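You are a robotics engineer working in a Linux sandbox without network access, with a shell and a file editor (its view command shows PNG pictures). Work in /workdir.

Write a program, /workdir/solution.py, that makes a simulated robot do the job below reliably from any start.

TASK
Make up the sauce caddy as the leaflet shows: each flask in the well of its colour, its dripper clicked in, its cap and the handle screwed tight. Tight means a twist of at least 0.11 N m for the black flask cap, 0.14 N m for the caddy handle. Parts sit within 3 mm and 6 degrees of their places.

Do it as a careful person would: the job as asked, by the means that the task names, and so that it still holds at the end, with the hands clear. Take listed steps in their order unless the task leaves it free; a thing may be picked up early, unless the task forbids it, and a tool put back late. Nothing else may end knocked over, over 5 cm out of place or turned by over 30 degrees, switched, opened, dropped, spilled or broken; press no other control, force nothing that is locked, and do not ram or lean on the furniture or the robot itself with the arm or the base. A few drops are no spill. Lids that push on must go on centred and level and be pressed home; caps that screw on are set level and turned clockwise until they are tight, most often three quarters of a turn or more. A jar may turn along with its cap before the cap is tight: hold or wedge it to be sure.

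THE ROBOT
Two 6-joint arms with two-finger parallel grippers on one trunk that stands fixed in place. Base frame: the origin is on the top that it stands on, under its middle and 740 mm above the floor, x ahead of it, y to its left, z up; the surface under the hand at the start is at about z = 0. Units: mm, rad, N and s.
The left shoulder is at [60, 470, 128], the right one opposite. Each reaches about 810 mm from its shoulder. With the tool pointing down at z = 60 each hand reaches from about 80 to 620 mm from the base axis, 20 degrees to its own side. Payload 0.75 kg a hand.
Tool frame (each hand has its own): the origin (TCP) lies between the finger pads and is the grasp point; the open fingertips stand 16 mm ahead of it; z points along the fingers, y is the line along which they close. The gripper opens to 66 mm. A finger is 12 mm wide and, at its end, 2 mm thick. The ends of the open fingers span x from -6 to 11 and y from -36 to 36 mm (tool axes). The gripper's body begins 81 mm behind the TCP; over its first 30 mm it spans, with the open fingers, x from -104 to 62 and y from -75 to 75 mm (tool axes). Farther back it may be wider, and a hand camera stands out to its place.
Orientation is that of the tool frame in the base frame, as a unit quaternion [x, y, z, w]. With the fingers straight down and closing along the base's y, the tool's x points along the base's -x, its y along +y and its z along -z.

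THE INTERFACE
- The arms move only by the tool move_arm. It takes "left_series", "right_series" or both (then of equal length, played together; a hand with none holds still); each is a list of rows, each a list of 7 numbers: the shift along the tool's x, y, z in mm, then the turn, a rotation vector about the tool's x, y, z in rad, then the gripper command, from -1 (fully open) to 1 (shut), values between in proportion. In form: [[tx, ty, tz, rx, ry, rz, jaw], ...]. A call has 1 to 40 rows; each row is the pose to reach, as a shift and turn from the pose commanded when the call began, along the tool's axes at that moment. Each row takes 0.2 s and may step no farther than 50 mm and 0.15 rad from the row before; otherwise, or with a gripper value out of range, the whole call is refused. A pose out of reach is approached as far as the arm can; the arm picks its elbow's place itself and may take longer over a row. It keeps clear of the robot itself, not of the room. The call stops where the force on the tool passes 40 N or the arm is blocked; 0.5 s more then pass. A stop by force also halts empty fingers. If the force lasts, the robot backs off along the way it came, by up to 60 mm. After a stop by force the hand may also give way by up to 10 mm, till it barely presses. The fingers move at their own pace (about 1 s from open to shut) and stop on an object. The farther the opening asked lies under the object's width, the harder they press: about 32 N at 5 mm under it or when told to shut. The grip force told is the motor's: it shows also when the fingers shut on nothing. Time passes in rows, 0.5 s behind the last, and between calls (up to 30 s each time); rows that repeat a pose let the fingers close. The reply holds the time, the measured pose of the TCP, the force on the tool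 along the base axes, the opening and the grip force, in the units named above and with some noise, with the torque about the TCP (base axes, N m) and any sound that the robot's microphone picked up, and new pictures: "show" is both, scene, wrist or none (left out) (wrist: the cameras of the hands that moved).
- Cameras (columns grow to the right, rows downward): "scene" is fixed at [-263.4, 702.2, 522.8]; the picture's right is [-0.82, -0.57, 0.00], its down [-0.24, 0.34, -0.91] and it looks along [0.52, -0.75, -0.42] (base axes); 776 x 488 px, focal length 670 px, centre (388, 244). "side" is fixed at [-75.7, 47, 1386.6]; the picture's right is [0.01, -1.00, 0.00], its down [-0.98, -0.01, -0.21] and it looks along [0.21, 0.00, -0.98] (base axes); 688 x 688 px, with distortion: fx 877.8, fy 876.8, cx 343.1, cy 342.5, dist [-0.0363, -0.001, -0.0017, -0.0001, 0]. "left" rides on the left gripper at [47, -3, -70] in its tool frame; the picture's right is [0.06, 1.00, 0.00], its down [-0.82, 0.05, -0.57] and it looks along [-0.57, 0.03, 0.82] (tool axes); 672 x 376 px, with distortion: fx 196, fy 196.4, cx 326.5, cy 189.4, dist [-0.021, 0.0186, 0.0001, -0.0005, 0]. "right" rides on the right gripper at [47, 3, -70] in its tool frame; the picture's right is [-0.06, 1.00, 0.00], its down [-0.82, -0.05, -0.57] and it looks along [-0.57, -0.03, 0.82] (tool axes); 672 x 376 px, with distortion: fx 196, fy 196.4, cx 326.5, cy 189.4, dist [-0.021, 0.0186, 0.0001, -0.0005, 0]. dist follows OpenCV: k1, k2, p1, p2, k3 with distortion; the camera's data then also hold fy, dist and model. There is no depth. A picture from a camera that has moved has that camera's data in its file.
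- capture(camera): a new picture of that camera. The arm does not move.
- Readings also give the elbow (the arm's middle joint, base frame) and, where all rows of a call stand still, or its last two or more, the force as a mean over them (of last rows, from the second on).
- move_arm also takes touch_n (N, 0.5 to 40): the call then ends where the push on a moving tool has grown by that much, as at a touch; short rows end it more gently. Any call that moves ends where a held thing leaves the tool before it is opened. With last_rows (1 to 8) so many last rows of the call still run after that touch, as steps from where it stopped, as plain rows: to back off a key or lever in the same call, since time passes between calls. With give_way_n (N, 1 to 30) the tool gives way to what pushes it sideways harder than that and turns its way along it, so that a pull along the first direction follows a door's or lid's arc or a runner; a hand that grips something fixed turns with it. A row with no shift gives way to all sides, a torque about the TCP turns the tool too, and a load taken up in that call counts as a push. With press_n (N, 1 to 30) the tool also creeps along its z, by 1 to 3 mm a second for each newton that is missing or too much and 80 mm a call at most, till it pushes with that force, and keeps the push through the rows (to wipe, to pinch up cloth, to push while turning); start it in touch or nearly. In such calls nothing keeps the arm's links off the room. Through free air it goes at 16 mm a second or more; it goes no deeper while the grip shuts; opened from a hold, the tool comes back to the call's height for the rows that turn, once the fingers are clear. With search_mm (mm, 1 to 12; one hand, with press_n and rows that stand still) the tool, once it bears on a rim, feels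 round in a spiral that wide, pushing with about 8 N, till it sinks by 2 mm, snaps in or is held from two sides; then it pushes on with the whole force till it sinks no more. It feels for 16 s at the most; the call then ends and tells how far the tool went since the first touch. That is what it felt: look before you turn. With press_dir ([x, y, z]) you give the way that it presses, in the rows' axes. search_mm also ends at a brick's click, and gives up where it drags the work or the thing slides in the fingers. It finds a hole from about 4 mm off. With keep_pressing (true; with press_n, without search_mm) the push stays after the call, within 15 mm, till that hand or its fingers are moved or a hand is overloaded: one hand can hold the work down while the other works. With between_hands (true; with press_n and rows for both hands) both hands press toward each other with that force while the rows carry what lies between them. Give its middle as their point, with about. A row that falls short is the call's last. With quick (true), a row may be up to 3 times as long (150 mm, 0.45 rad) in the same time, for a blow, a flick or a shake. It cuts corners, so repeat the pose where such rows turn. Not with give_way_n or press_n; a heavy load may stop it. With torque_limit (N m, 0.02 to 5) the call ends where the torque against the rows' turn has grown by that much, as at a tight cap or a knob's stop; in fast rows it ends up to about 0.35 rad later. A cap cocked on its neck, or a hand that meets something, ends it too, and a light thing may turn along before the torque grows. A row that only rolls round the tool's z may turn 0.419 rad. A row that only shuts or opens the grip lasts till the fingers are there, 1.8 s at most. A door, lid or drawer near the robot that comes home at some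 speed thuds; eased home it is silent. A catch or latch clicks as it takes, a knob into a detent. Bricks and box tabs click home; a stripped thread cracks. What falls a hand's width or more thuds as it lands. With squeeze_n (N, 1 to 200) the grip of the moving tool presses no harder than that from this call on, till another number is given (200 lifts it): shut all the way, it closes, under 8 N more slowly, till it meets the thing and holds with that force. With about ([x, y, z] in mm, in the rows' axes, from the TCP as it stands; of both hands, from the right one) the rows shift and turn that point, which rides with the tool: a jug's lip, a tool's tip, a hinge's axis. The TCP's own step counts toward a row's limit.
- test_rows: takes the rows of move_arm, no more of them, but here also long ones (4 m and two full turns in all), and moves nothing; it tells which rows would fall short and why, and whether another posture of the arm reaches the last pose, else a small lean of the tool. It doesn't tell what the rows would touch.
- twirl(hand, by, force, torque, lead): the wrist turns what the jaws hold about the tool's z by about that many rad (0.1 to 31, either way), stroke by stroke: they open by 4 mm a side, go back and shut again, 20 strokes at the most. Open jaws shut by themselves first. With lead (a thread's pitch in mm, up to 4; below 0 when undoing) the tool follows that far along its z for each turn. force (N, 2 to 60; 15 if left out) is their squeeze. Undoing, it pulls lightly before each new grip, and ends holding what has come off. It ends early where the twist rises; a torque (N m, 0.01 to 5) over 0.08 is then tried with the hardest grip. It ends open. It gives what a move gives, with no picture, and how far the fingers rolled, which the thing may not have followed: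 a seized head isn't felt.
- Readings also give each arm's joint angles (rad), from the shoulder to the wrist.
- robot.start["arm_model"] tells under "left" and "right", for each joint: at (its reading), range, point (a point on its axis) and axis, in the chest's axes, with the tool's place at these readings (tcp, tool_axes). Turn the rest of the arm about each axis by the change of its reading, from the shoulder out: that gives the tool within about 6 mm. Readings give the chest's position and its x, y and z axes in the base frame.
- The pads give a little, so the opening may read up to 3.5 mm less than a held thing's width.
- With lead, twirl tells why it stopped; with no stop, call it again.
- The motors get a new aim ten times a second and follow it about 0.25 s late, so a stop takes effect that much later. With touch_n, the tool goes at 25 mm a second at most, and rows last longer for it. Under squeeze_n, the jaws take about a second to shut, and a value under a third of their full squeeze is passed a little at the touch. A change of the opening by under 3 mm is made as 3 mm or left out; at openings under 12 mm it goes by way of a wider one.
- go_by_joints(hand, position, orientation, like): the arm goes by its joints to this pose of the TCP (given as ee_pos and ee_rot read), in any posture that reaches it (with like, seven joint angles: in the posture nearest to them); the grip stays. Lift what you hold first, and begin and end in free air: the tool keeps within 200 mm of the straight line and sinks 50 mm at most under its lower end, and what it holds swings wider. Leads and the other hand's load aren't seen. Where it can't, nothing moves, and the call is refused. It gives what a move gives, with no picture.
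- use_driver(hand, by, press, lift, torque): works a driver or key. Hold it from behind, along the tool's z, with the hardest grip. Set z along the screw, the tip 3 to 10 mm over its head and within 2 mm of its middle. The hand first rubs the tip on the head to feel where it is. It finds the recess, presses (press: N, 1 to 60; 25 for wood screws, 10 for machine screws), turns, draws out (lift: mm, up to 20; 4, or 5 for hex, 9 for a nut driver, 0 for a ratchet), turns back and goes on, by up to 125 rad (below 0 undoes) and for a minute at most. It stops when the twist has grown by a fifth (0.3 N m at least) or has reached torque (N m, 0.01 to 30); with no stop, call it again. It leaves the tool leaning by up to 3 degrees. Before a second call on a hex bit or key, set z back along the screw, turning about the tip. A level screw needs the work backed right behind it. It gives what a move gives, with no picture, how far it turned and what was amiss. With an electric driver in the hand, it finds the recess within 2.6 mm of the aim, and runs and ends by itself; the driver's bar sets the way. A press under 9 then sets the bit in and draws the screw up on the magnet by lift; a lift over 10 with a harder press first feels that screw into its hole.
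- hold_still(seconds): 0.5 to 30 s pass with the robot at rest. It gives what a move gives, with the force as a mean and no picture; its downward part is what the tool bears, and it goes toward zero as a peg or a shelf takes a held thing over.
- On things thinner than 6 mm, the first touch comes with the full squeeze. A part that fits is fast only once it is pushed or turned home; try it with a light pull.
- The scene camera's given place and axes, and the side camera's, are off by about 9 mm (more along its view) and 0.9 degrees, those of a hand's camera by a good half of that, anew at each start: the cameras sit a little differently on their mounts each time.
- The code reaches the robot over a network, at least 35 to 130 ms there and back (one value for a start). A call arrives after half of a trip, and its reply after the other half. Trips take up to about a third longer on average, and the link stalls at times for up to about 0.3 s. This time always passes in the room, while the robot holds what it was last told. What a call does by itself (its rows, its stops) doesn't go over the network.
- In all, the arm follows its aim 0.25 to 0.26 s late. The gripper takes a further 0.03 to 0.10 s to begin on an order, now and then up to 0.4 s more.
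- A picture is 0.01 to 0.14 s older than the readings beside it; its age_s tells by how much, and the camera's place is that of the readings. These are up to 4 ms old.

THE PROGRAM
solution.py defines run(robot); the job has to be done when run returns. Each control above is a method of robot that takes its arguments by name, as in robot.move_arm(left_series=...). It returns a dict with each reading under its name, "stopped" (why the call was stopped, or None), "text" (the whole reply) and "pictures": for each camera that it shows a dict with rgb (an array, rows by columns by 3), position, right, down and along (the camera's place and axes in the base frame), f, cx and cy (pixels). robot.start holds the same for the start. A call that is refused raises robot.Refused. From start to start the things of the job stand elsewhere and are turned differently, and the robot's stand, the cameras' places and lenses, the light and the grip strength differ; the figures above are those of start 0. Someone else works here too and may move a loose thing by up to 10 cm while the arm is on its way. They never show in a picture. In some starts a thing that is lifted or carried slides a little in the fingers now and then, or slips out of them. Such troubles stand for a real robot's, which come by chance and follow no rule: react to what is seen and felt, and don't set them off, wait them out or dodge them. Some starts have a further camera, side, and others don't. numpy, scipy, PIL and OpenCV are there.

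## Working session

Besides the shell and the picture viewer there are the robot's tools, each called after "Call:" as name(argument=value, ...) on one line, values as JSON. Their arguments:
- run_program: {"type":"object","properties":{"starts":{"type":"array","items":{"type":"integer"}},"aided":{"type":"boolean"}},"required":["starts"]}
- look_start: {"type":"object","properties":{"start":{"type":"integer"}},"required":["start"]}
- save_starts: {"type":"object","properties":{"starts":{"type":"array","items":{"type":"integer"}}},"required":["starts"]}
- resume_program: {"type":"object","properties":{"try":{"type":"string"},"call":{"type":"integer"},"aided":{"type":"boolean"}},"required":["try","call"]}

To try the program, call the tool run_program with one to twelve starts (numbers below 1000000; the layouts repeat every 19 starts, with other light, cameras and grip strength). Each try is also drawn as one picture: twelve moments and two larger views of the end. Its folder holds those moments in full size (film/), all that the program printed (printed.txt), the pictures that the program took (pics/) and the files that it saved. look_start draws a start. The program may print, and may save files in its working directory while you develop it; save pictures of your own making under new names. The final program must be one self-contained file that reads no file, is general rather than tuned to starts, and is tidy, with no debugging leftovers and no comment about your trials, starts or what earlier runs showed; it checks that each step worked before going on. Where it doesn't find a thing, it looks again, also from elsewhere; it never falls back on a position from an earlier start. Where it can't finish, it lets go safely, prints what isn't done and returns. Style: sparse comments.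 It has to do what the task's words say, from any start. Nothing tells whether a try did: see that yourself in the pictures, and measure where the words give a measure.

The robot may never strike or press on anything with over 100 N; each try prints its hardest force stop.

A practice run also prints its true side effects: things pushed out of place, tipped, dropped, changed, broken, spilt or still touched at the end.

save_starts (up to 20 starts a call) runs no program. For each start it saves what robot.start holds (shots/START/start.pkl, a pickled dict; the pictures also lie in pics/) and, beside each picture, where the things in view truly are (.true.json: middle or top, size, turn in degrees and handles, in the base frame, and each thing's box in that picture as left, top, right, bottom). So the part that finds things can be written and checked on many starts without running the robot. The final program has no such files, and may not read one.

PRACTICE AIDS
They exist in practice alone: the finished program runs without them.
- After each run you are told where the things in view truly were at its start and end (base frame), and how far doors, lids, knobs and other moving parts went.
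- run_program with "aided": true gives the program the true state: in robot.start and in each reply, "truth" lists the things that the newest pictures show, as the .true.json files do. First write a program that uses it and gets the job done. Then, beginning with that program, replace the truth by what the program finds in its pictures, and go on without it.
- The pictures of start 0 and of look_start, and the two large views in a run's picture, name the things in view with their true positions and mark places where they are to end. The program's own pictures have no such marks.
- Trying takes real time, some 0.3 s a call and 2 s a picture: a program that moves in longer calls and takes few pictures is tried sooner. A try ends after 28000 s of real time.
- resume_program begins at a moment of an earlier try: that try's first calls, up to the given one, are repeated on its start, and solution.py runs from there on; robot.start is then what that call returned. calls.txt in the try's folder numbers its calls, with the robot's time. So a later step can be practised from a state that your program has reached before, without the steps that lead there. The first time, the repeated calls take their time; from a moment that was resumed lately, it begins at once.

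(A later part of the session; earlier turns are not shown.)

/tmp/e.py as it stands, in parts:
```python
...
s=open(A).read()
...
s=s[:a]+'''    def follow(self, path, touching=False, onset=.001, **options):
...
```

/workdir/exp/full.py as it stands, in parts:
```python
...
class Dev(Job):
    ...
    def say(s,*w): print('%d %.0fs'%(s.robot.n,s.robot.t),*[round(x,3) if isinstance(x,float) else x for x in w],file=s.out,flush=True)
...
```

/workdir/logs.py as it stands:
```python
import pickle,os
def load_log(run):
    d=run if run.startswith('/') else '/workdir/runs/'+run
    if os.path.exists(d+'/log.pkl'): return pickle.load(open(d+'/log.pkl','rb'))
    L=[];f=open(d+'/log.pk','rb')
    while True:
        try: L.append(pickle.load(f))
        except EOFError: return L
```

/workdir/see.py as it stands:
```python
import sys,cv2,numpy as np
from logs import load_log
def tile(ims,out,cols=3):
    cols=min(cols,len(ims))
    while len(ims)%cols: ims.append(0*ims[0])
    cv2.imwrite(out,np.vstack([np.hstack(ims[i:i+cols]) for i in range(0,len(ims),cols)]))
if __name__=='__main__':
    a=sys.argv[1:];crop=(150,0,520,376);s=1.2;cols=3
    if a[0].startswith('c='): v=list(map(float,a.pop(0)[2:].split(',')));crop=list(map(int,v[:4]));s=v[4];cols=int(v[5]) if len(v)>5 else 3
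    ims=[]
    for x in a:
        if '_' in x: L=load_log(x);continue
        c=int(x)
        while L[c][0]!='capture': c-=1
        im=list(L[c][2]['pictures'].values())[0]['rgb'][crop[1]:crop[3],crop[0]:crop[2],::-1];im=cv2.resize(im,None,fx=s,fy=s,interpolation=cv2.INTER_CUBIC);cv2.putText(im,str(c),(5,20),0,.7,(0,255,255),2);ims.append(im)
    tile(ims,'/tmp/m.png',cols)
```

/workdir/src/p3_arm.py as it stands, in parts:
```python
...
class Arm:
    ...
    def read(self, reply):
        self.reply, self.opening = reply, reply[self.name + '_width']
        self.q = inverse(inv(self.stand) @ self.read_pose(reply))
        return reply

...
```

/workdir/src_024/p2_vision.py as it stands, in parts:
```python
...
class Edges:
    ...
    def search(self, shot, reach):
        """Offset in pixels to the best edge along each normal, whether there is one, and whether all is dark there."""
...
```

Call:
run_program(starts=[59,60,62,64,66,67,69,70,71,72,73,74], aided=true)

```text
start 59: the program ran to its end; ended at 1505 s after 793 calls; force stops 0; side effects: none; picture: runs/031_start59/film.png
truly, at the start (base frame, mm): sauce caddy middle [293.0, 90.0, 20.0], turned 84.0 degrees; red sauce flask middle [450.0, 59.0, 62.0], turned -130.0 degrees; yellow sauce flask middle [134.0, 20.0, 62.0], turned -148.0 degrees; green sauce flask middle [313.0, 259.0, 62.0], turned -19.0 degrees; brown sauce flask middle [104.0, 260.0, 62.0], turned -121.0 degrees; white dripper middle [309.0, -86.0, 34.0], turned -96.0 degrees; black flask cap middle [472.0, -140.0, 16.0], turned 77.0 degrees; white dripper middle [304.0, -128.0, 34.0], turned -96.0 degrees; black flask cap middle [359.0, -333.0, 16.0], turned 66.0 degrees; white dripper middle [300.0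, -169.0, 34.0], turned -96.0 degrees; black flask cap middle [217.0, -148.0, 16.0], turned -147.0 degrees; white dripper middle [295.0, -211.0, 34.0], turned -96.0 degrees; black flask cap middle [122.0, -245.0, 16.0], turned -73.0 degrees; caddy handle middle [272.0, -64.0, 10.0], turned -58.0 degrees; dripper holder middle [300.0, -169.0, 15.0], turned -96.0 degrees; leaflet middle [616.0, -48.0, 133.0], turned -86.0 degrees
truly, at the end (base frame, mm): sauce caddy middle [293.0, 88.0, 20.0], turned 83.0 degrees; red sauce flask middle [252.0, 55.0, 70.0], turned 171.0 degrees; yellow sauce flask middle [261.0, 129.0, 70.0], turned 171.0 degrees; green sauce flask middle [326.0, 47.0, 70.0], turned -9.0 degrees; brown sauce flask middle [335.0, 120.0, 70.0], turned -99.0 degrees; white dripper middle [261.0, 129.0, 136.0], turned -97.0 degrees; black flask cap middle [326.0, 47.0, 135.0], turned 87.0 degrees; white dripper middle [335.0, 120.0, 136.0], turned -83.0 degrees; black flask cap middle [261.0, 129.0, 135.0], turned -103.0 degrees; white dripper middle [326.0, 47.0, 136.0], turned -86.0 degrees; black flask cap middle [252.0, 55.0, 135.0], turned -137.0 degrees; white dripper middle [252.0, 55.0, 136.0], turned -85.0 degrees; black flask cap middle [335.0, 120.0, 135.0], turned 111.0 degrees; caddy handle middle [293.0, 88.0, 115.0], turned -128.0 degrees; dripper holder middle [299.0, -170.0, 15.0], turned -95.0 degrees
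455 the cap does not go into its place
missing []
cpu 91 calls 793

start 60: the program ran to its end; ended at 1339 s after 708 calls; force stops 0; side effects: none; picture: runs/031_start60/film.png
truly, at the start (base frame, mm): sauce caddy middle [211.0, 47.0, 20.0], turned 177.0 degrees; red sauce flask middle [347.0, -44.0, 62.0], turned -36.0 degrees; yellow sauce flask middle [410.0, 226.0, 62.0], turned -18.0 degrees; green sauce flask middle [202.0, 262.0, 62.0], turned -6.0 degrees; brown sauce flask middle [287.0, 303.0, 62.0], turned 14.0 degrees; white dripper middle [364.0, -123.0, 34.0], turned -106.0 degrees; black flask cap middle [88.0, -299.0, 16.0], turned -131.0 degrees; white dripper middle [352.0, -163.0, 34.0], turned -106.0 degrees; black flask cap middle [246.0, -323.0, 16.0], turned -174.0 degrees; white dripper middle [341.0, -204.0, 34.0], turned -106.0 degrees; black flask cap middle [57.0, -139.0, 16.0], turned 6.0 degrees; white dripper middle [330.0, -244.0, 34.0], turned -106.0 degrees; black flask cap middle [120.0, -232.0, 16.0], turned 108.0 degrees; caddy handle middle [364.0, -291.0, 10.0], turned -53.0 degrees; dripper holder middle [341.0, -204.0, 15.0], turned -106.0 degrees; leaflet middle [601.0, 89.0, 133.0], turned -97.0 degrees
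truly, at the end (base frame, mm): sauce caddy middle [211.0, 46.0, 20.0], turned 176.0 degrees; red sauce flask middle [244.0, 7.0, 70.0], turned -5.0 degrees; yellow sauce flask middle [171.0, 12.0, 70.0], turned -7.0 degrees; green sauce flask middle [250.0, 80.0, 70.0], turned -7.0 degrees; brown sauce flask middle [177.0, 86.0, 70.0], turned -7.0 degrees; white dripper middle [171.0, 12.0, 136.0], turned -82.0 degrees; black flask cap middle [171.0, 12.0, 135.0], turned -138.0 degrees; white dripper middle [250.0, 80.0, 136.0], turned -82.0 degrees; black flask cap middle [244.0, 7.0, 135.0], turned -148.0 degrees; white dripper middle [177.0, 86.0, 136.0], turned -67.0 degrees; black flask cap middle [250.0, 80.0, 135.0], turned 12.0 degrees; white dripper middle [244.0, 7.0, 136.0], turned -81.0 degrees; black flask cap middle [177.0, 86.0, 135.0], turned 86.0 degrees; caddy handle middle [211.0, 46.0, 115.0], turned -123.0 degrees; dripper holder middle [340.0, -206.0, 15.0], turned -105.0 degrees
missing []
cpu 78 calls 708

start 62: the program ran to its end; ended at 1462 s after 754 calls; force stops 0; side effects: none; picture: runs/031_start62/film.png
truly, at the start (base frame, mm): sauce caddy middle [327.0, -84.0, 20.0], turned 169.0 degrees; red sauce flask middle [110.0, -55.0, 62.0], turned -175.0 degrees; yellow sauce flask middle [359.0, 178.0, 62.0], turned 87.0 degrees; green sauce flask middle [216.0, 61.0, 62.0], turned -119.0 degrees; brown sauce flask middle [84.0, 64.0, 62.0], turned 32.0 degrees; white dripper middle [274.0, -218.0, 34.0], turned -66.0 degrees; black flask cap middle [177.0, -110.0, 16.0], turned 166.0 degrees; white dripper middle [291.0, -256.0, 34.0], turned -66.0 degrees; black flask cap middle [189.0, -185.0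, 16.0], turned -12.0 degrees; white dripper middle [307.0, -295.0, 34.0], turned -66.0 degrees; black flask cap middle [163.0, -277.0, 16.0], turned 15.0 degrees; white dripper middle [324.0, -333.0, 34.0], turned -66.0 degrees; black flask cap middle [447.0, -331.0, 16.0], turned 33.0 degrees; caddy handle middle [261.0, -459.0, 10.0], turned 35.0 degrees; dripper holder middle [307.0, -295.0, 15.0], turned -66.0 degrees; leaflet middle [618.0, -63.0, 133.0], turned -94.0 degrees
truly, at the end (base frame, mm): sauce caddy middle [327.0, -83.0, 20.0], turned 169.0 degrees; red sauce flask middle [356.0, -126.0, 70.0], turned 77.0 degrees; yellow sauce flask middle [284.0, -113.0, 70.0], turned -13.0 degrees; green sauce flask middle [370.0, -54.0, 70.0], turned -13.0 degrees; brown sauce flask middle [298.0, -40.0, 70.0], turned 77.0 degrees; white dripper middle [356.0, -126.0, 136.0], turned -13.0 degrees; black flask cap middle [356.0, -126.0, 135.0], turned 70.0 degrees; white dripper middle [298.0, -40.0, 136.0], turned -44.0 degrees; black flask cap middle [298.0, -40.0, 135.0], turned -51.0 degrees; white dripper middle [370.0, -54.0, 136.0], turned 78.0 degrees; black flask cap middle [370.0, -54.0, 135.0], turned 124.0 degrees; white dripper middle [284.0, -113.0, 136.0], turned -28.0 degrees; black flask cap middle [284.0, -113.0, 135.0], turned 86.0 degrees; caddy handle middle [327.0, -83.0, 115.0], turned 92.0 degrees; dripper holder middle [305.0, -299.0, 15.0], turned -66.0 degrees
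missing []
cpu 82 calls 754

start 64: the program ran to its end; ended at 1420 s after 747 calls; force stops 0; side effects: none; picture: runs/031_start64/film.png
truly, at the start (base frame, mm): sauce caddy middle [320.0, 71.0, 20.0], turned -91.0 degrees; red sauce flask middle [313.0, 268.0, 62.0], turned -41.0 degrees; yellow sauce flask middle [399.0, 327.0, 62.0], turned -160.0 degrees; green sauce flask middle [298.0, 367.0, 62.0], turned -44.0 degrees; brown sauce flask middle [439.0, -5.0, 62.0], turned -84.0 degrees; white dripper middle [362.0, -61.0, 34.0], turned -92.0 degrees; black flask cap middle [457.0, 81.0, 16.0], turned 83.0 degrees; white dripper middle [361.0, -103.0, 34.0], turned -92.0 degrees; black flask cap middle [107.0, -175.0, 16.0], turned 83.0 degrees; white dripper middle [360.0, -145.0, 34.0], turned -92.0 degrees; black flask cap middle [430.0, -343.0, 16.0], turned -96.0 degrees; white dripper middle [359.0, -187.0, 34.0], turned -92.0 degrees; black flask cap middle [470.0, -237.0, 16.0], turned 85.0 degrees; caddy handle middle [207.0, -379.0, 10.0], turned -126.0 degrees; dripper holder middle [360.0, -145.0, 15.0], turned -92.0 degrees; leaflet middle [619.0, 17.0, 133.0], turned -97.0 degrees
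truly, at the end (base frame, mm): sauce caddy middle [320.0, 70.0, 20.0], turned -91.0 degrees; red sauce flask middle [358.0, 106.0, 70.0], turned -94.0 degrees; yellow sauce flask middle [356.0, 32.0, 70.0], turned 86.0 degrees; green sauce flask middle [284.0, 108.0, 70.0], turned -94.0 degrees; brown sauce flask middle [282.0, 34.0, 70.0], turned -94.0 degrees; white dripper middle [284.0, 108.0, 136.0], turned -95.0 degrees; black flask cap middle [358.0, 106.0, 135.0], turned 34.0 degrees; white dripper middle [358.0, 106.0, 136.0], turned -64.0 degrees; black flask cap middle [284.0, 108.0, 135.0], turned 105.0 degrees; white dripper middle [356.0, 32.0, 136.0], turned -79.0 degrees; black flask cap middle [282.0, 34.0, 135.0], turned -55.0 degrees; white dripper middle [282.0, 34.0, 136.0], turned -79.0 degrees; black flask cap middle [356.0, 32.0, 135.0], turned -25.0 degrees; caddy handle middle [320.0, 70.0, 115.0], turned -136.0 degrees; dripper holder middle [357.0, -147.0, 15.0], turned -92.0 degrees
179 the fingers did not close on the dripper
missing []
cpu 86 calls 747

start 66: the program ran to its end; ended at 2089 s after 1046 calls; force stops 0; side effects: none; picture: runs/031_start66/film.png
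truly, at the start (base frame, mm): sauce caddy middle [413.0, 64.0, 20.0], turned -111.0 degrees; red sauce flask middle [452.0, 288.0, 62.0], turned 180.0 degrees; yellow sauce flask middle [344.0, 231.0, 62.0], turned 144.0 degrees; green sauce flask middle [227.0, 147.0, 62.0], turned 101.0 degrees; brown sauce flask middle [257.0, 376.0, 62.0], turned -64.0 degrees; white dripper middle [370.0, -71.0, 34.0], turned -90.0 degrees; black flask cap middle [219.0, -273.0, 16.0], turned 37.0 degrees; white dripper middle [370.0, -113.0, 34.0], turned -90.0 degrees; black flask cap middle [507.0, -109.0, 16.0], turned 3.0 degrees; white dripper middle [370.0, -155.0, 34.0], turned -90.0 degrees; black flask cap middle [495.0, -292.0, 16.0], turned -17.0 degrees; white dripper middle [370.0, -197.0, 34.0], turned -90.0 degrees; black flask cap middle [501.0, -224.0, 16.0], turned -140.0 degrees; caddy handle middle [238.0, -331.0, 10.0], turned -73.0 degrees; dripper holder middle [370.0, -155.0, 15.0], turned -90.0 degrees; leaflet middle [666.0, 162.0, 133.0], turned -86.0 degrees
truly, at the end (base frame, mm): sauce caddy middle [412.0, 65.0, 20.0], turned -113.0 degrees; red sauce flask middle [460.0, 84.0, 70.0], turned 156.0 degrees; yellow sauce flask middle [431.0, 16.0, 70.0], turned 154.0 degrees; green sauce flask middle [392.0, 113.0, 70.0], turned 155.0 degrees; brown sauce flask middle [363.0, 45.0, 70.0], turned -26.0 degrees; white dripper middle [460.0, 84.0, 136.0], turned -114.0 degrees; black flask cap middle [460.0, 84.0, 135.0], turned 176.0 degrees; white dripper middle [392.0, 113.0, 136.0], turned -85.0 degrees; black flask cap middle [392.0, 113.0, 135.0], turned 54.0 degrees; white dripper middle [431.0, 16.0, 136.0], turned -56.0 degrees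; black flask cap middle [363.0, 45.0, 135.0], turned 20.0 degrees; black flask cap middle [431.0, 16.0, 135.0], turned -20.0 degrees; caddy handle middle [412.0, 65.0, 115.0], turned 169.0 degrees; dripper holder middle [369.0, -156.0, 15.0], turned -90.0 degrees
519 the cap does not go into its place
796 the cap was not where it had been
missing []
cpu 103 calls 1046

start 67: the program ran to its end; ended at 1406 s after 724 calls; force stops 0; side effects: none; picture: runs/031_start67/film.png
truly, at the start (base frame, mm): sauce caddy middle [313.0, -7.0, 20.0], turned 165.0 degrees; red sauce flask middle [205.0, 203.0, 62.0], turned 3.0 degrees; yellow sauce flask middle [310.0, 158.0, 62.0], turned -148.0 degrees; green sauce flask middle [-1.0, 170.0, 62.0], turned -41.0 degrees; brown sauce flask middle [120.0, 182.0, 62.0], turned 93.0 degrees; white dripper middle [212.0, -181.0, 34.0], turned -97.0 degrees; black flask cap middle [357.0, -181.0, 16.0], turned -112.0 degrees; white dripper middle [206.0, -222.0, 34.0], turned -97.0 degrees; black flask cap middle [97.0, -332.0, 16.0], turned -10.0 degrees; white dripper middle [201.0, -264.0, 34.0], turned -97.0 degrees; black flask cap middle [179.0, -64.0, 16.0], turned 88.0 degrees; white dripper middle [196.0, -306.0, 34.0], turned -97.0 degrees; black flask cap middle [92.0, -116.0, 16.0], turned -30.0 degrees; caddy handle middle [244.0, -290.0, 10.0], turned -29.0 degrees; leaflet middle [549.0, -119.0, 133.0], turned -91.0 degrees; dripper holder middle [201.0, -264.0, 15.0], turned -97.0 degrees
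truly, at the end (base frame, mm): sauce caddy middle [313.0, -9.0, 20.0], turned 163.0 degrees; red sauce flask middle [338.0, -55.0, 70.0], turned -19.0 degrees; yellow sauce flask middle [267.0, -34.0, 70.0], turned -109.0 degrees; green sauce flask middle [359.0, 16.0, 70.0], turned 71.0 degrees; brown sauce flask middle [289.0, 37.0, 70.0], turned 161.0 degrees; white dripper middle [338.0, -55.0, 136.0], turned -109.0 degrees; black flask cap middle [338.0, -55.0, 135.0], turned -106.0 degrees; white dripper middle [267.0, -34.0, 136.0], turned -93.0 degrees; black flask cap middle [267.0, -34.0, 135.0], turned -29.0 degrees; white dripper middle [289.0, 37.0, 136.0], turned -81.0 degrees; black flask cap middle [289.0, 37.0, 135.0], turned -179.0 degrees; white dripper middle [359.0, 16.0, 136.0], turned -95.0 degrees; black flask cap middle [359.0, 16.0, 135.0], turned 63.0 degrees; caddy handle middle [313.0, -9.0, 115.0], turned -11.0 degrees; dripper holder middle [201.0, -265.0, 15.0], turned -97.0 degrees
missing []
cpu 83 calls 724

start 69: the program ran to its end; ended at 814 s after 396 calls; force stops 0; side effects: none; picture: runs/031_start69/film.png
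truly, at the start (base frame, mm): sauce caddy middle [309.0, 67.0, 20.0], turned -91.0 degrees; red sauce flask middle [332.0, 231.0, 62.0], turned -22.0 degrees; yellow sauce flask middle [248.0, 183.0, 62.0], turned 6.0 degrees; green sauce flask middle [141.0, 296.0, 62.0], turned -23.0 degrees; brown sauce flask middle [393.0, 325.0, 62.0], turned 133.0 degrees; white dripper middle [370.0, -71.0, 34.0], turned -90.0 degrees; black flask cap middle [174.0, -164.0, 16.0], turned 28.0 degrees; white dripper middle [370.0, -113.0, 34.0], turned -90.0 degrees; black flask cap middle [89.0, -218.0, 16.0], turned -107.0 degrees; white dripper middle [370.0, -155.0, 34.0], turned -90.0 degrees; black flask cap middle [255.0, -233.0, 16.0], turned 17.0 degrees; white dripper middle [370.0, -197.0, 34.0], turned -90.0 degrees; black flask cap middle [353.0, -295.0, 16.0], turned -9.0 degrees; caddy handle middle [463.0, 19.0, 10.0], turned -38.0 degrees; dripper holder middle [370.0, -155.0, 15.0], turned -90.0 degrees; leaflet middle [641.0, -16.0, 133.0], turned -90.0 degrees
truly, at the end (base frame, mm): sauce caddy middle [309.0, 67.0, 20.0], turned -91.0 degrees; red sauce flask middle [332.0, 231.0, 62.0], turned -22.0 degrees; yellow sauce flask middle [248.0, 183.0, 62.0], turned 6.0 degrees; green sauce flask middle [274.0, 105.0, 70.0], turned -2.0 degrees; brown sauce flask middle [336.0, 388.0, 21.0], turned -50.0 degrees; white dripper middle [370.0, -71.0, 34.0], turned -90.0 degrees; black flask cap middle [174.0, -164.0, 16.0], turned 28.0 degrees; white dripper middle [370.0, -113.0, 34.0], turned -90.0 degrees; black flask cap middle [89.0, -218.0, 16.0], turned -107.0 degrees; white dripper middle [370.0, -155.0, 34.0], turned -90.0 degrees; black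 flask cap middle [255.0, -233.0, 16.0], turned 17.0 degrees; white dripper middle [370.0, -197.0, 34.0], turned -90.0 degrees; black flask cap middle [353.0, -295.0, 16.0], turned -9.0 degrees; caddy handle middle [463.0, 19.0, 10.0], turned -38.0 degrees; dripper holder middle [370.0, -155.0, 15.0], turned -90.0 degrees
66 the left arm was stopped: stopped in row 5 (left hand): the held thing left the tool; the commanded pose is now the measured one
67 the brown flask slipped out of the hand
119 the brown flask cannot be found
171 the brown flask cannot be found
223 the brown flask cannot be found
275 the brown flask cannot be found
338 the fingers did not close on the brown flask
394 the brown flask cannot be found
missing ['red flask', 'yellow flask', 'brown flask', 'dripper', 'dripper', 'dripper', 'dripper', 'cap', 'cap', 'cap', 'cap', 'handle']
cpu 112 calls 396

start 70: the program ran to its end; ended at 1443 s after 743 calls; force stops 0; side effects: none; picture: runs/031_start70/film.png
truly, at the start (base frame, mm): sauce caddy middle [323.0, -29.0, 20.0], turned -88.0 degrees; red sauce flask middle [445.0, 17.0, 62.0], turned 112.0 degrees; yellow sauce flask middle [298.0, 108.0, 62.0], turned 9.0 degrees; green sauce flask middle [280.0, 274.0, 62.0], turned -94.0 degrees; brown sauce flask middle [445.0, -117.0, 62.0], turned -144.0 degrees; white dripper middle [351.0, -149.0, 34.0], turned -88.0 degrees; black flask cap middle [164.0, -244.0, 16.0], turned -38.0 degrees; white dripper middle [353.0, -191.0, 34.0], turned -88.0 degrees; black flask cap middle [235.0, -377.0, 16.0], turned -67.0 degrees; white dripper middle [354.0, -233.0, 34.0], turned -88.0 degrees; black flask cap middle [187.0, -183.0, 16.0], turned -180.0 degrees;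 white dripper middle [356.0, -275.0, 34.0], turned -88.0 degrees; black flask cap middle [229.0, -273.0, 16.0], turned -66.0 degrees; caddy handle middle [425.0, -412.0, 10.0], turned -116.0 degrees; dripper holder middle [354.0, -233.0, 15.0], turned -88.0 degrees; leaflet middle [641.0, 37.0, 133.0], turned -98.0 degrees
truly, at the end (base frame, mm): sauce caddy middle [324.0, -30.0, 20.0], turned -90.0 degrees; red sauce flask middle [362.0, 6.0, 70.0], turned 89.0 degrees; yellow sauce flask middle [361.0, -68.0, 70.0], turned -3.0 degrees; green sauce flask middle [287.0, 7.0, 70.0], turned 177.0 degrees; brown sauce flask middle [287.0, -67.0, 70.0], turned 177.0 degrees; white dripper middle [362.0, 6.0, 136.0], turned -76.0 degrees; black flask cap middle [287.0, 7.0, 135.0], turned 77.0 degrees; white dripper middle [287.0, -67.0, 136.0], turned -64.0 degrees; black flask cap middle [287.0, -67.0, 135.0], turned -10.0 degrees; white dripper middle [361.0, -68.0, 136.0], turned -77.0 degrees; black flask cap middle [361.0, -68.0, 135.0], turned 158.0 degrees; white dripper middle [287.0, 7.0, 136.0], turned 58.0 degrees; black flask cap middle [362.0, 6.0, 135.0], turned -52.0 degrees; caddy handle middle [324.0, -30.0, 115.0], turned 0.0 degrees; dripper holder middle [351.0, -236.0, 15.0], turned -87.0 degrees
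366 the cap was not where it had been
missing []
cpu 86 calls 743

start 71: the program ran to its end; ended at 1331 s after 687 calls; force stops 0; side effects: none; picture: runs/031_start71/film.png
truly, at the start (base frame, mm): sauce caddy middle [243.0, 23.0, 20.0], turned -83.0 degrees; red sauce flask middle [319.0, 260.0, 62.0], turned 122.0 degrees; yellow sauce flask middle [325.0, 180.0, 62.0], turned 38.0 degrees; green sauce flask middle [217.0, 235.0, 62.0], turned 132.0 degrees; brown sauce flask middle [114.0, 159.0, 62.0], turned 19.0 degrees; white dripper middle [312.0, -102.0, 34.0], turned -88.0 degrees; black flask cap middle [228.0, -142.0, 16.0], turned -168.0 degrees; white dripper middle [313.0, -144.0, 34.0], turned -88.0 degrees; black flask cap middle [427.0, -79.0, 16.0], turned 119.0 degrees; white dripper middle [314.0, -186.0, 34.0], turned -88.0 degrees; black flask cap middle [139.0, -181.0, 16.0], turned 138.0 degrees; white dripper middle [316.0, -228.0, 34.0], turned -88.0 degrees; black flask cap middle [437.0, -168.0, 16.0], turned -108.0 degrees; caddy handle middle [85.0, -252.0, 10.0], turned -78.0 degrees; dripper holder middle [314.0, -186.0, 15.0], turned -88.0 degrees; leaflet middle [589.0, 34.0, 133.0], turned -95.0 degrees
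truly, at the end (base frame, mm): sauce caddy middle [242.0, 23.0, 20.0], turned -84.0 degrees; red sauce flask middle [275.0, 64.0, 70.0], turned 93.0 degrees; yellow sauce flask middle [282.0, -10.0, 70.0], turned 93.0 degrees; green sauce flask middle [201.0, 56.0, 70.0], turned 93.0 degrees; brown sauce flask middle [209.0, -17.0, 70.0], turned 93.0 degrees; white dripper middle [201.0, 56.0, 136.0], turned -72.0 degrees; black flask cap middle [209.0, -17.0, 135.0], turned -121.0 degrees; white dripper middle [275.0, 64.0, 136.0], turned -71.0 degrees; black flask cap middle [275.0, 64.0, 135.0], turned 134.0 degrees; white dripper middle [209.0, -17.0, 136.0], turned -72.0 degrees; black flask cap middle [201.0, 56.0, 135.0], turned 145.0 degrees; white dripper middle [282.0, -10.0, 136.0], turned -72.0 degrees; black flask cap middle [282.0, -10.0, 135.0], turned -140.0 degrees; caddy handle middle [242.0, 23.0, 115.0], turned -144.0 degrees; dripper holder middle [311.0, -187.0, 15.0], turned -88.0 degrees
missing []
cpu 75 calls 687

start 72: the program ran to its end; ended at 1396 s after 713 calls; force stops 0; side effects: none; picture: runs/031_start72/film.png
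truly, at the start (base frame, mm): sauce caddy middle [196.0, 79.0, 20.0], turned -98.0 degrees; red sauce flask middle [189.0, 283.0, 62.0], turned 129.0 degrees; yellow sauce flask middle [292.0, 397.0, 62.0], turned 164.0 degrees; green sauce flask middle [131.0, 203.0, 62.0], turned 174.0 degrees; brown sauce flask middle [334.0, 211.0, 62.0], turned 177.0 degrees; white dripper middle [265.0, -50.0, 34.0], turned -90.0 degrees; black flask cap middle [431.0, -206.0, 16.0], turned -171.0 degrees; white dripper middle [265.0, -92.0, 34.0], turned -90.0 degrees; black flask cap middle [352.0, -178.0, 16.0], turned 56.0 degrees; white dripper middle [265.0, -134.0, 34.0], turned -90.0 degrees; black flask cap middle [51.0, -175.0, 16.0], turned 20.0 degrees; white dripper middle [265.0, -176.0, 34.0], turned -90.0 degrees; black flask cap middle [120.0, -89.0, 16.0], turned 161.0 degrees; caddy handle middle [178.0, -284.0, 10.0], turned -178.0 degrees; dripper holder middle [265.0, -134.0, 15.0], turned -90.0 degrees; leaflet middle [538.0, 66.0, 133.0], turned -77.0 degrees
truly, at the end (base frame, mm): sauce caddy middle [196.0, 79.0, 20.0], turned -111.0 degrees; red sauce flask middle [244.0, 100.0, 70.0], turned 67.0 degrees; yellow sauce flask middle [218.0, 31.0, 70.0], turned -23.0 degrees; green sauce flask middle [175.0, 127.0, 70.0], turned 157.0 degrees; brown sauce flask middle [149.0, 57.0, 70.0], turned 157.0 degrees; white dripper middle [175.0, 127.0, 136.0], turned 155.0 degrees; black flask cap middle [175.0, 127.0, 135.0], turned -135.0 degrees; white dripper middle [244.0, 100.0, 136.0], turned -98.0 degrees; black flask cap middle [149.0, 57.0, 135.0], turned 87.0 degrees; white dripper middle [149.0, 57.0, 136.0], turned 93.0 degrees; black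 flask cap middle [218.0, 31.0, 135.0], turned -17.0 degrees; white dripper middle [218.0, 31.0, 136.0], turned -98.0 degrees; black flask cap middle [244.0, 100.0, 135.0], turned 92.0 degrees; caddy handle middle [196.0, 79.0, 115.0], turned -126.0 degrees; dripper holder middle [263.0, -132.0, 15.0], turned -90.0 degrees
missing []
cpu 84 calls 713

start 73: the program ran to its end; ended at 1486 s after 757 calls; force stops 0; side effects: none; picture: runs/031_start73/film.png
truly, at the start (base frame, mm): sauce caddy middle [318.0, -45.0, 20.0], turned -92.0 degrees; red sauce flask middle [354.0, 125.0, 62.0], turned 80.0 degrees; yellow sauce flask middle [285.0, 142.0, 62.0], turned 25.0 degrees; green sauce flask middle [135.0, 250.0, 62.0], turned 131.0 degrees; brown sauce flask middle [450.0, 91.0, 62.0], turned -113.0 degrees; white dripper middle [401.0, -179.0, 34.0], turned -94.0 degrees; black flask cap middle [293.0, -214.0, 16.0], turned -115.0 degrees; white dripper middle [398.0, -221.0, 34.0], turned -94.0 degrees; black flask cap middle [117.0, -164.0, 16.0], turned 83.0 degrees; white dripper middle [395.0, -263.0, 34.0], turned -94.0 degrees; black flask cap middle [198.0, -268.0, 16.0], turned -131.0 degrees; white dripper middle [392.0, -304.0, 34.0], turned -94.0 degrees; black flask cap middle [207.0, -427.0, 16.0], turned -100.0 degrees; caddy handle middle [475.0, -33.0, 10.0], turned -13.0 degrees; dripper holder middle [395.0, -263.0, 15.0], turned -94.0 degrees
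truly, at the end (base frame, mm): sauce caddy middle [318.0, -47.0, 20.0], turned -95.0 degrees; red sauce flask middle [358.0, -14.0, 70.0], turned 84.0 degrees; yellow sauce flask middle [352.0, -87.0, 70.0], turned -7.0 degrees; green sauce flask middle [284.0, -8.0, 70.0], turned 83.0 degrees; brown sauce flask middle [278.0, -81.0, 70.0], turned -97.0 degrees; white dripper middle [358.0, -14.0, 136.0], turned -81.0 degrees; black flask cap middle [358.0, -14.0, 135.0], turned -102.0 degrees; white dripper middle [278.0, -81.0, 136.0], turned -82.0 degrees; black flask cap middle [352.0, -87.0, 135.0], turned 67.0 degrees; white dripper middle [352.0, -87.0, 136.0], turned -67.0 degrees; black flask cap middle [284.0, -8.0, 135.0], turned -124.0 degrees; white dripper middle [284.0, -8.0, 136.0], turned -53.0 degrees; black flask cap middle [278.0, -81.0, 135.0], turned -60.0 degrees; caddy handle middle [318.0, -47.0, 115.0], turned 126.0 degrees; dripper holder middle [394.0, -265.0, 15.0], turned -94.0 degrees
448 the cap was not where it had been
missing []
cpu 84 calls 757

start 74: the program ran to its end; ended at 1275 s after 658 calls; force stops 0; side effects: none; picture: runs/031_start74/film.png
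truly, at the start (base frame, mm): sauce caddy middle [314.0, 58.0, 20.0], turned -97.0 degrees; red sauce flask middle [171.0, 300.0, 62.0], turned 76.0 degrees; yellow sauce flask middle [461.0, 1.0, 62.0], turned -89.0 degrees; green sauce flask middle [301.0, 373.0, 62.0], turned 60.0 degrees; brown sauce flask middle [172.0, 189.0, 62.0], turned 122.0 degrees; white dripper middle [375.0, -65.0, 34.0], turned -88.0 degrees; black flask cap middle [205.0, -273.0, 16.0], turned 50.0 degrees; white dripper middle [376.0, -107.0, 34.0], turned -88.0 degrees; black flask cap middle [297.0, 224.0, 16.0], turned -178.0 degrees; white dripper middle [378.0, -149.0, 34.0], turned -88.0 degrees; black flask cap middle [164.0, -17.0, 16.0], turned 107.0 degrees; white dripper middle [379.0, -191.0, 34.0], turned -88.0 degrees; black flask cap middle [527.0, -189.0, 16.0], turned -152.0 degrees; caddy handle middle [367.0, -363.0, 10.0], turned -90.0 degrees; dripper holder middle [378.0, -149.0, 15.0], turned -88.0 degrees; leaflet middle [633.0, 203.0, 133.0], turned -83.0 degrees
truly, at the end (base frame, mm): sauce caddy middle [313.0, 59.0, 20.0], turned -98.0 degrees; red sauce flask middle [355.0, 90.0, 70.0], turned -11.0 degrees; yellow sauce flask middle [344.0, 17.0, 70.0], turned -101.0 degrees; green sauce flask middle [282.0, 101.0, 70.0], turned -11.0 degrees; brown sauce flask middle [271.0, 27.0, 70.0], turned 169.0 degrees; white dripper middle [355.0, 90.0, 136.0], turned -55.0 degrees; black flask cap middle [271.0, 27.0, 135.0], turned 54.0 degrees; white dripper middle [282.0, 101.0, 136.0], turned -101.0 degrees; black flask cap middle [282.0, 101.0, 135.0], turned 146.0 degrees; white dripper middle [344.0, 17.0, 136.0], turned -73.0 degrees; black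 flask cap middle [355.0, 90.0, 135.0], turned 126.0 degrees; white dripper middle [271.0, 27.0, 136.0], turned -71.0 degrees; black flask cap middle [344.0, 17.0, 135.0], turned -120.0 degrees; caddy handle middle [313.0, 59.0, 115.0], turned -128.0 degrees; dripper holder middle [376.0, -151.0, 15.0], turned -88.0 degrees
missing []
cpu 75 calls 658
```

```bash
cd /workdir && cat > st.py <<'E'
"""per-run summary"""
import sys,re,glob
for r in sorted(sum([glob.glob('runs/'+a+'*') for a in sys.argv[1:]],[])):
    L=open(r+'/say.txt').read().split('\n');o=[];last=None;tw=[];t=None
    for l in L:
        w=l.split()
        if len(w)<3: continue
        if w[2]=='mate': m=re.search(r'(\w+) (\d+) \[',l);last=m.group(1)[0]+m.group(2)
        if w[2]=='sunk': o.append(last+('' if float(w[3])>2 else '?'))
        if w[2]=='stroke': t=w[3]+':'+w[4]
        if w[2]=='screwed': tw.append(t)
    print(r[5:],' '.join(o),'|',' '.join(tw))
    for l in L:
        if 'TROUBLE' in l or ('!!' in l and 'snap' not in l and 'torque grew' not in l): print('     ',l[:170])
E
python st.py 031
```

```text
031_start59 f0 f0 f0 f0 d0 d0 d0 d0 c3 c0 c0 c1 h0 | 100:0.32 100:0.4 101:0.205 99:0.25 195:0.24
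      455 815s TROUBLE screw_cap the cap does not go into its place < screw_cap:1515 mate:1267
031_start60 f0 f0 f0 f2 d0 d0 d0 d0 c1 c0 c0 c0 h0 | 100:0.54 100:0.49 102:0.22 99:0.16 195:0.35
031_start62 f0 f0 f0 f0 d0 d1 d0 d0 c0 c0 c2 c0 h4 | 101:0.225 105:0.27 102:0.19 100:0.44 195:0.27
031_start64 f0 f0 f0 f0 d1 d0 d0 d0 c5 c1 c0 c0 h1 | 99:0.44 121:0.305 106:0.18 99:0.46 195:0.26
      179 328s TROUBLE click_dripper the fingers did not close on the dripper < click_dripper:1501 fetch:1479 take:1205
031_start66 f0 f0 f0 f0 d0 d0 d0 d0 c4 c4 c7 c0 h1 | 99:0.225 99:0.19 99:0.49 99:0.17 198:0.82
      519 992s TROUBLE screw_cap the cap does not go into its place < screw_cap:1515 mate:1267
      796 1550s TROUBLE screw_cap the cap was not where it had been < screw_cap:1514 fetch:1479 take:1193 need:1175
031_start67 f0 f0 f0 f0 d0 d0 d0 d0 c0 c1 c0 c0 h0 | 100:0.23 100:0.46 100:0.24 99:0.17 196:0.22
031_start69 f0 | 
      62 132s !! stopped in row 7 (left hand): the held thing left the tool; the commanded pose is now the measured one
      66 136s !! stopped in row 5 (left hand): the held thing left the tool; the commanded pose is now the measured one
      66 136s TROUBLE place_flask the left arm was stopped: stopped in row 5 (left hand): the held thing left the tool; the commanded pose is now the measured one < place_flask
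      67 138s TROUBLE check_hold the brown flask slipped out of the hand < check_hold:1184
      119 236s TROUBLE take_stock the brown flask cannot be found < take_stock:1555 find_again:1079
      171 342s TROUBLE take_stock the brown flask cannot be found < take_stock:1555 find_again:1079
      223 449s TROUBLE take_stock the brown flask cannot be found < take_stock:1555 find_again:1079
      275 558s TROUBLE take_stock the brown flask cannot be found < take_stock:1555 find_again:1079
      338 695s TROUBLE place_flask the fingers did not close on the brown flask < place_flask:1492 fetch:1479 take:1205
      394 799s TROUBLE place_flask the brown flask cannot be found < place_flask:1492 fetch:1479 take:1193 need:1174 find_again:1079
031_start70 f1 f0 f0 f0 d0 d0 d0 d0 c0 c0 c2 c0 h0 | 99:0.18 99:0.52 99:0.235 102:0.21 195:0.425
      366 664s TROUBLE screw_cap the cap was not where it had been < screw_cap:1514 fetch:1479 take:1193 need:1175
031_start71 f0 f1 f0 f1 d0 d0 d0 d0 c1 c0 c0 c0 h0 | 99:0.17 100:0.38 100:0.21 103:0.49 195:0.3
031_start72 f1 f0 f0 f0 d0 d0 d0 d1 c4 c4 c4 c0 h0 | 99:0.53 99:0.48 100:0.48 100:0.36 195:0.74
031_start73 f0 f0 f1 f0 d0 d0 d0 d0 c0 c0 c0 c0 h0 | 99:0.26 100:0.2 99:0.45 100:0.18 195:0.33
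      448 823s TROUBLE screw_cap the cap was not where it had been < screw_cap:1514 fetch:1479 take:1193 need:1175
031_start74 f0 f0 f0 f0 d0 d0 d0 d0 c4 c0 c0 c0 h0 | 100:0.28 101:0.28 100:0.23 99:0.47 195:0.24
```

```bash
cd /workdir && awk '$1>=58 && $1<=67' runs/031_start69/say.txt | cut -c1-170; cat > /tmp/a.py <<'E'
import sys,numpy as np
from logs import load_log
L=load_log(sys.argv[1]);h=sys.argv[2]
for i in range(int(sys.argv[3]),int(sys.argv[4])):
    n,k,o=L[i];T=[t for t in o.get('truth') or [] if sys.argv[5] in t['name']]
    print(i,n,o.get('t'),len(k.get(h+'_series',[])),o.get(h+'_ee_pos'),o.get(h+'_width'),o.get(h+'_grasp_force'),[(t['centre'],t.get('tilt')) for t in T])
E
PYTHONPATH=. python /tmp/a.py 031_start69 left 59 69 brown; python see.py 031_start69 61 64 65
```

```text
58 126s       look 0.88 caddy n17 0.88 su0 [0.2 0.1 0.2]
58 126s       look 0.83 brown  n277 0.83 su0 [0.2 0.1 0.2]
59 128s         miss left [-0.14 -0.51  0.15] 0.521
61 130s       look 0.88 caddy n17 0.88 su0 [0.1 0.1 0.1]
61 130s       look 0.83 brown  n261 0.83 su1 [-0.2 -0.5  0. ]
62 132s !! stopped in row 7 (left hand): the held thing left the tool; the commanded pose is now the measured one
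64 134s       look 0.96 caddy n38 0.92 su0 [-0.   0.1 -0.1] | green  n37 1.00 su0 [-0.1 -0.   0.1]
64 134s       look 0.88 brown  n169 0.88 su12 [  0.9   2.6 -55. ]
65 134s       look 0.95 caddy n36 0.93 su0 [-0.   0.  -0.1] | green  n37 0.97 su0 [-0.1 -0.   0.1]
65 134s       look 0.89 brown  n170 0.89 su0 [-0.1  0.   0. ]
66 136s !! stopped in row 5 (left hand): the held thing left the tool; the commanded pose is now the measured one
66 136s TROUBLE place_flask the left arm was stopped: stopped in row 5 (left hand): the held thing left the tool; the commanded pose is now the measured one < place_flask
67 138s TROUBLE check_hold the brown flask slipped out of the hand < check_hold:1184
59 move_arm 127.9 6 [392.5, 329.1, 79.8] 65.5 0.0 [([393.0, 325.0, 62.0], 0)]
60 move_arm 129.6 1 [392.4, 329.1, 79.4] 41.6 28.6 [([394.0, 325.0, 62.0], 0)]
61 capture None 0 None None None [([394.0, 325.0, 62.0], 0)]
62 move_arm 131.5 10 [390.7, 330.1, 135.7] 22.1 28.7 [([390.0, 328.0, 63.0], 0)]
63 hold_still 133.6 0 [390.6, 330.3, 135.9] 22.1 29.1 [([390.0, 329.0, 63.0], 0)]
64 capture None 0 None None None [([390.0, 329.0, 63.0], 0)]
65 capture None 0 None None None [([390.0, 329.0, 63.0], 0)]
66 move_arm 136.3 23 [389.4, 330.9, 244.0] 0.0 22.5 [([336.0, 388.0, 21.0], 90)]
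67 hold_still 138.3 0 [389.4, 330.9, 244.0] 0.0 22.9 [([336.0, 388.0, 21.0], 90)]
68 move_arm 139.8 1 [389.5, 331.4, 244.0] 44.4 0.0 [([336.0, 388.0, 21.0], 90)]
```

View /tmp/m.png

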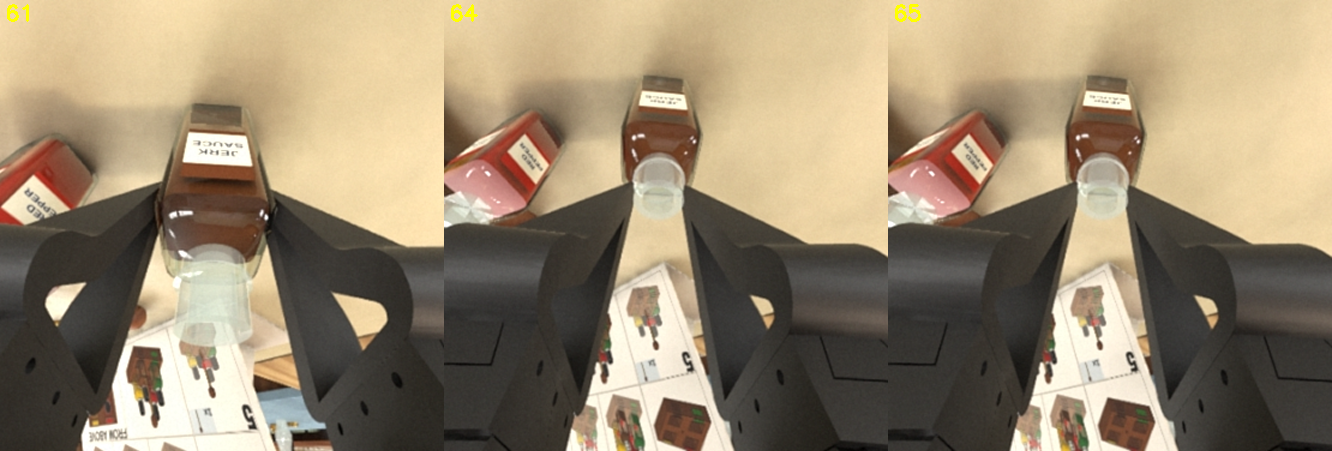

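```bash
cd /workdir && cat > mv.py <<'E'
"""things that jump between two calls while not in a hand"""
import sys,glob,numpy as np
from logs import load_log
for r in sorted(sum([glob.glob('runs/'+a+'*') for a in sys.argv[1:]],[])):
    L=load_log(r[5:]);last={}
    for i,(n,k,o) in enumerate(L):
        if 'left_ee_pos' in o: hands=[np.array(o[h+'_ee_pos']) for h in ('left','right') if o[h+'_grasp_force']>5]
        for t in o.get('truth') or []:
            key=t.get('id') or t['name'];c=np.array(t['centre'])
            seen=last.setdefault(key,[])
            if c[2]<66 and seen and min(np.linalg.norm(c[:2]-s[:2]) for s in seen)>9 and not any(np.linalg.norm(h[:2]-c[:2])<45 for h in hands) and i>1:
                print(r[5:],i,o.get('t'),key,c,'nearest earlier',min(seen,key=lambda s:np.linalg.norm(c-s)))
            seen.append(c)
E
python - <<'E'
import sys;sys.path.insert(0,'/workdir')
from logs import load_log
L=load_log('031_start70');print(L[0][2]['truth'][5:7])
E
python mv.py 031; awk '$1>=335 && $1<=368' runs/031_start70/say.txt | cut -c1-150 | grep -v miss; awk '$1>=168 && $1<=180' runs/031_start64/say.txt | cut -c1-190;PYTHONPATH=. python /tmp/a.py 031_start64 right 170 180 holder
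```

```text
[{'name': 'white dripper', 'centre': [351.0, -149.0, 34.0], 'size': [21.0, 21.0, 23.0], 'yaw': -88.0, 'tilt': 0, 'foot_top_z': [22.0, 45.0]}, {'name': 'black flask cap', 'centre': [164.0, -244.0, 16.0], 'size': [29.0, 29.0, 32.0], 'yaw': -38.0, 'tilt': 0, 'foot_top_z': [0.0, 33.0]}]
031_start66 772 1511.6 black flask cap [ 422. -332.   16.] nearest earlier [ 495. -292.   16.]
031_start69 66 136.3 brown sauce flask [336. 388.  21.] nearest earlier [390. 329.  63.]
031_start70 342 627.6 black flask cap [ 234. -445.   16.] nearest earlier [ 235. -377.   16.]
031_start73 424 784.2 black flask cap [ 166. -208.   16.] nearest earlier [ 117. -164.   16.]
335 615s    turn 3 98 0.33 27.7 [ 4.3 -7.2  3.7] [ 2.29 -1.2  -0.28] None
336 616s    turn 4 99 0.2 27.0 [ 2.9 -7.5  5.4] [ 1.94 -1.25 -0.49] None
337 617s  stroke 99 0.18 0.11 [ -1.16  -0.27 112.98]
339 618s       look 0.79 caddy n211 0.79 su0 [0.4 0.1 0. ] | red fl n118 0.90 su5 [ 0.2 -0.2  0.1] | yellow n180 0.77 su1 [-0.   0.2  0.1] | brown  n9
339 618s screwed [ -0.91  -0.   113.09] 0.18
339 618s OK screw_cap
339 618s fetch cap green flask 2.669 ('right', np.float64(0.0))
343 628s       look 0.00 cap n67 0.00 su0 [ 0. -0.  0.]
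344 628s       look 0.00 cap n67 0.00 su0 [ 0. -0.  0.]
366 664s    find cap [ 233. -444.] 0.79
366 664s TROUBLE screw_cap the cap was not where it had been < screw_cap:1514 fetch:1479 take:1193 need:1175
366 664s fetch cap green flask 2.643 ('right', np.float64(0.0))
169 310s       look 0.97 holder n311 0.99 su0 [-0.   0.6  0.3] | drippe n62 0.94 su1 [ 0.3  0.2 -0.7] | drippe n25 0.92 su0 [ 0.3  0.1 -0.1] | drippe n93 0.92 su2 [ 0.2 -0.  -0.4]
171 312s       look 0.82 holder n264 0.77 su2 [ 0.3 -0.3  0.4] | drippe n50 0.84 su3 [0.2 0.3 0.3] | drippe n27 0.78 su5 [-0.   0.2 -0.6] | drippe n89 0.97 su2 [ 0.2  0.2 -0.1]
172 314s         miss left [-1.33 -0.42  0.76] 0.462
173 316s         miss left [ 0.75 -0.18  2.99] 0.36
174 319s         miss left [1.94 0.8  1.31] 0.316
175 321s         miss left [-0.27 -0.36  3.07] 0.294
179 328s TROUBLE click_dripper the fingers did not close on the dripper < click_dripper:1501 fetch:1479 take:1205
179 328s fetch dripper red flask 15.948 ('left', np.float64(30.0))
170 move_arm 312.0 0 [268.8, -437.5, 306.2] 28.3 0.1 [([359.0, -146.0, 15.0], 0)]
171 capture None 0 None None None [([359.0, -146.0, 15.0], 0)]
172 move_arm 314.0 0 [268.8, -437.5, 306.2] 28.3 0.0 [([359.0, -146.0, 15.0], 0)]
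173 move_arm 316.3 0 [268.8, -437.5, 306.2] 28.3 0.2 [([359.0, -146.0, 15.0], 0)]
174 move_arm 318.7 0 [268.8, -437.5, 306.2] 28.3 0.0 [([359.0, -146.0, 15.0], 0)]
175 move_arm 321.1 0 [268.8, -437.5, 306.1] 28.3 0.1 [([359.0, -146.0, 15.0], 0)]
176 move_arm 324.0 0 [268.8, -437.5, 306.1] 28.3 0.1 [([359.0, -146.0, 15.0], 0)]
177 move_arm 325.0 0 [268.8, -437.5, 306.1] 28.3 0.0 [([359.0, -147.0, 15.0], 0)]
178 move_arm 326.0 0 [268.8, -437.5, 306.1] 28.3 0.1 [([359.0, -147.0, 15.0], 0)]
179 move_arm 327.8 0 [268.8, -437.5, 306.1] 28.3 0.1 [([359.0, -147.0, 15.0], 0)]
```

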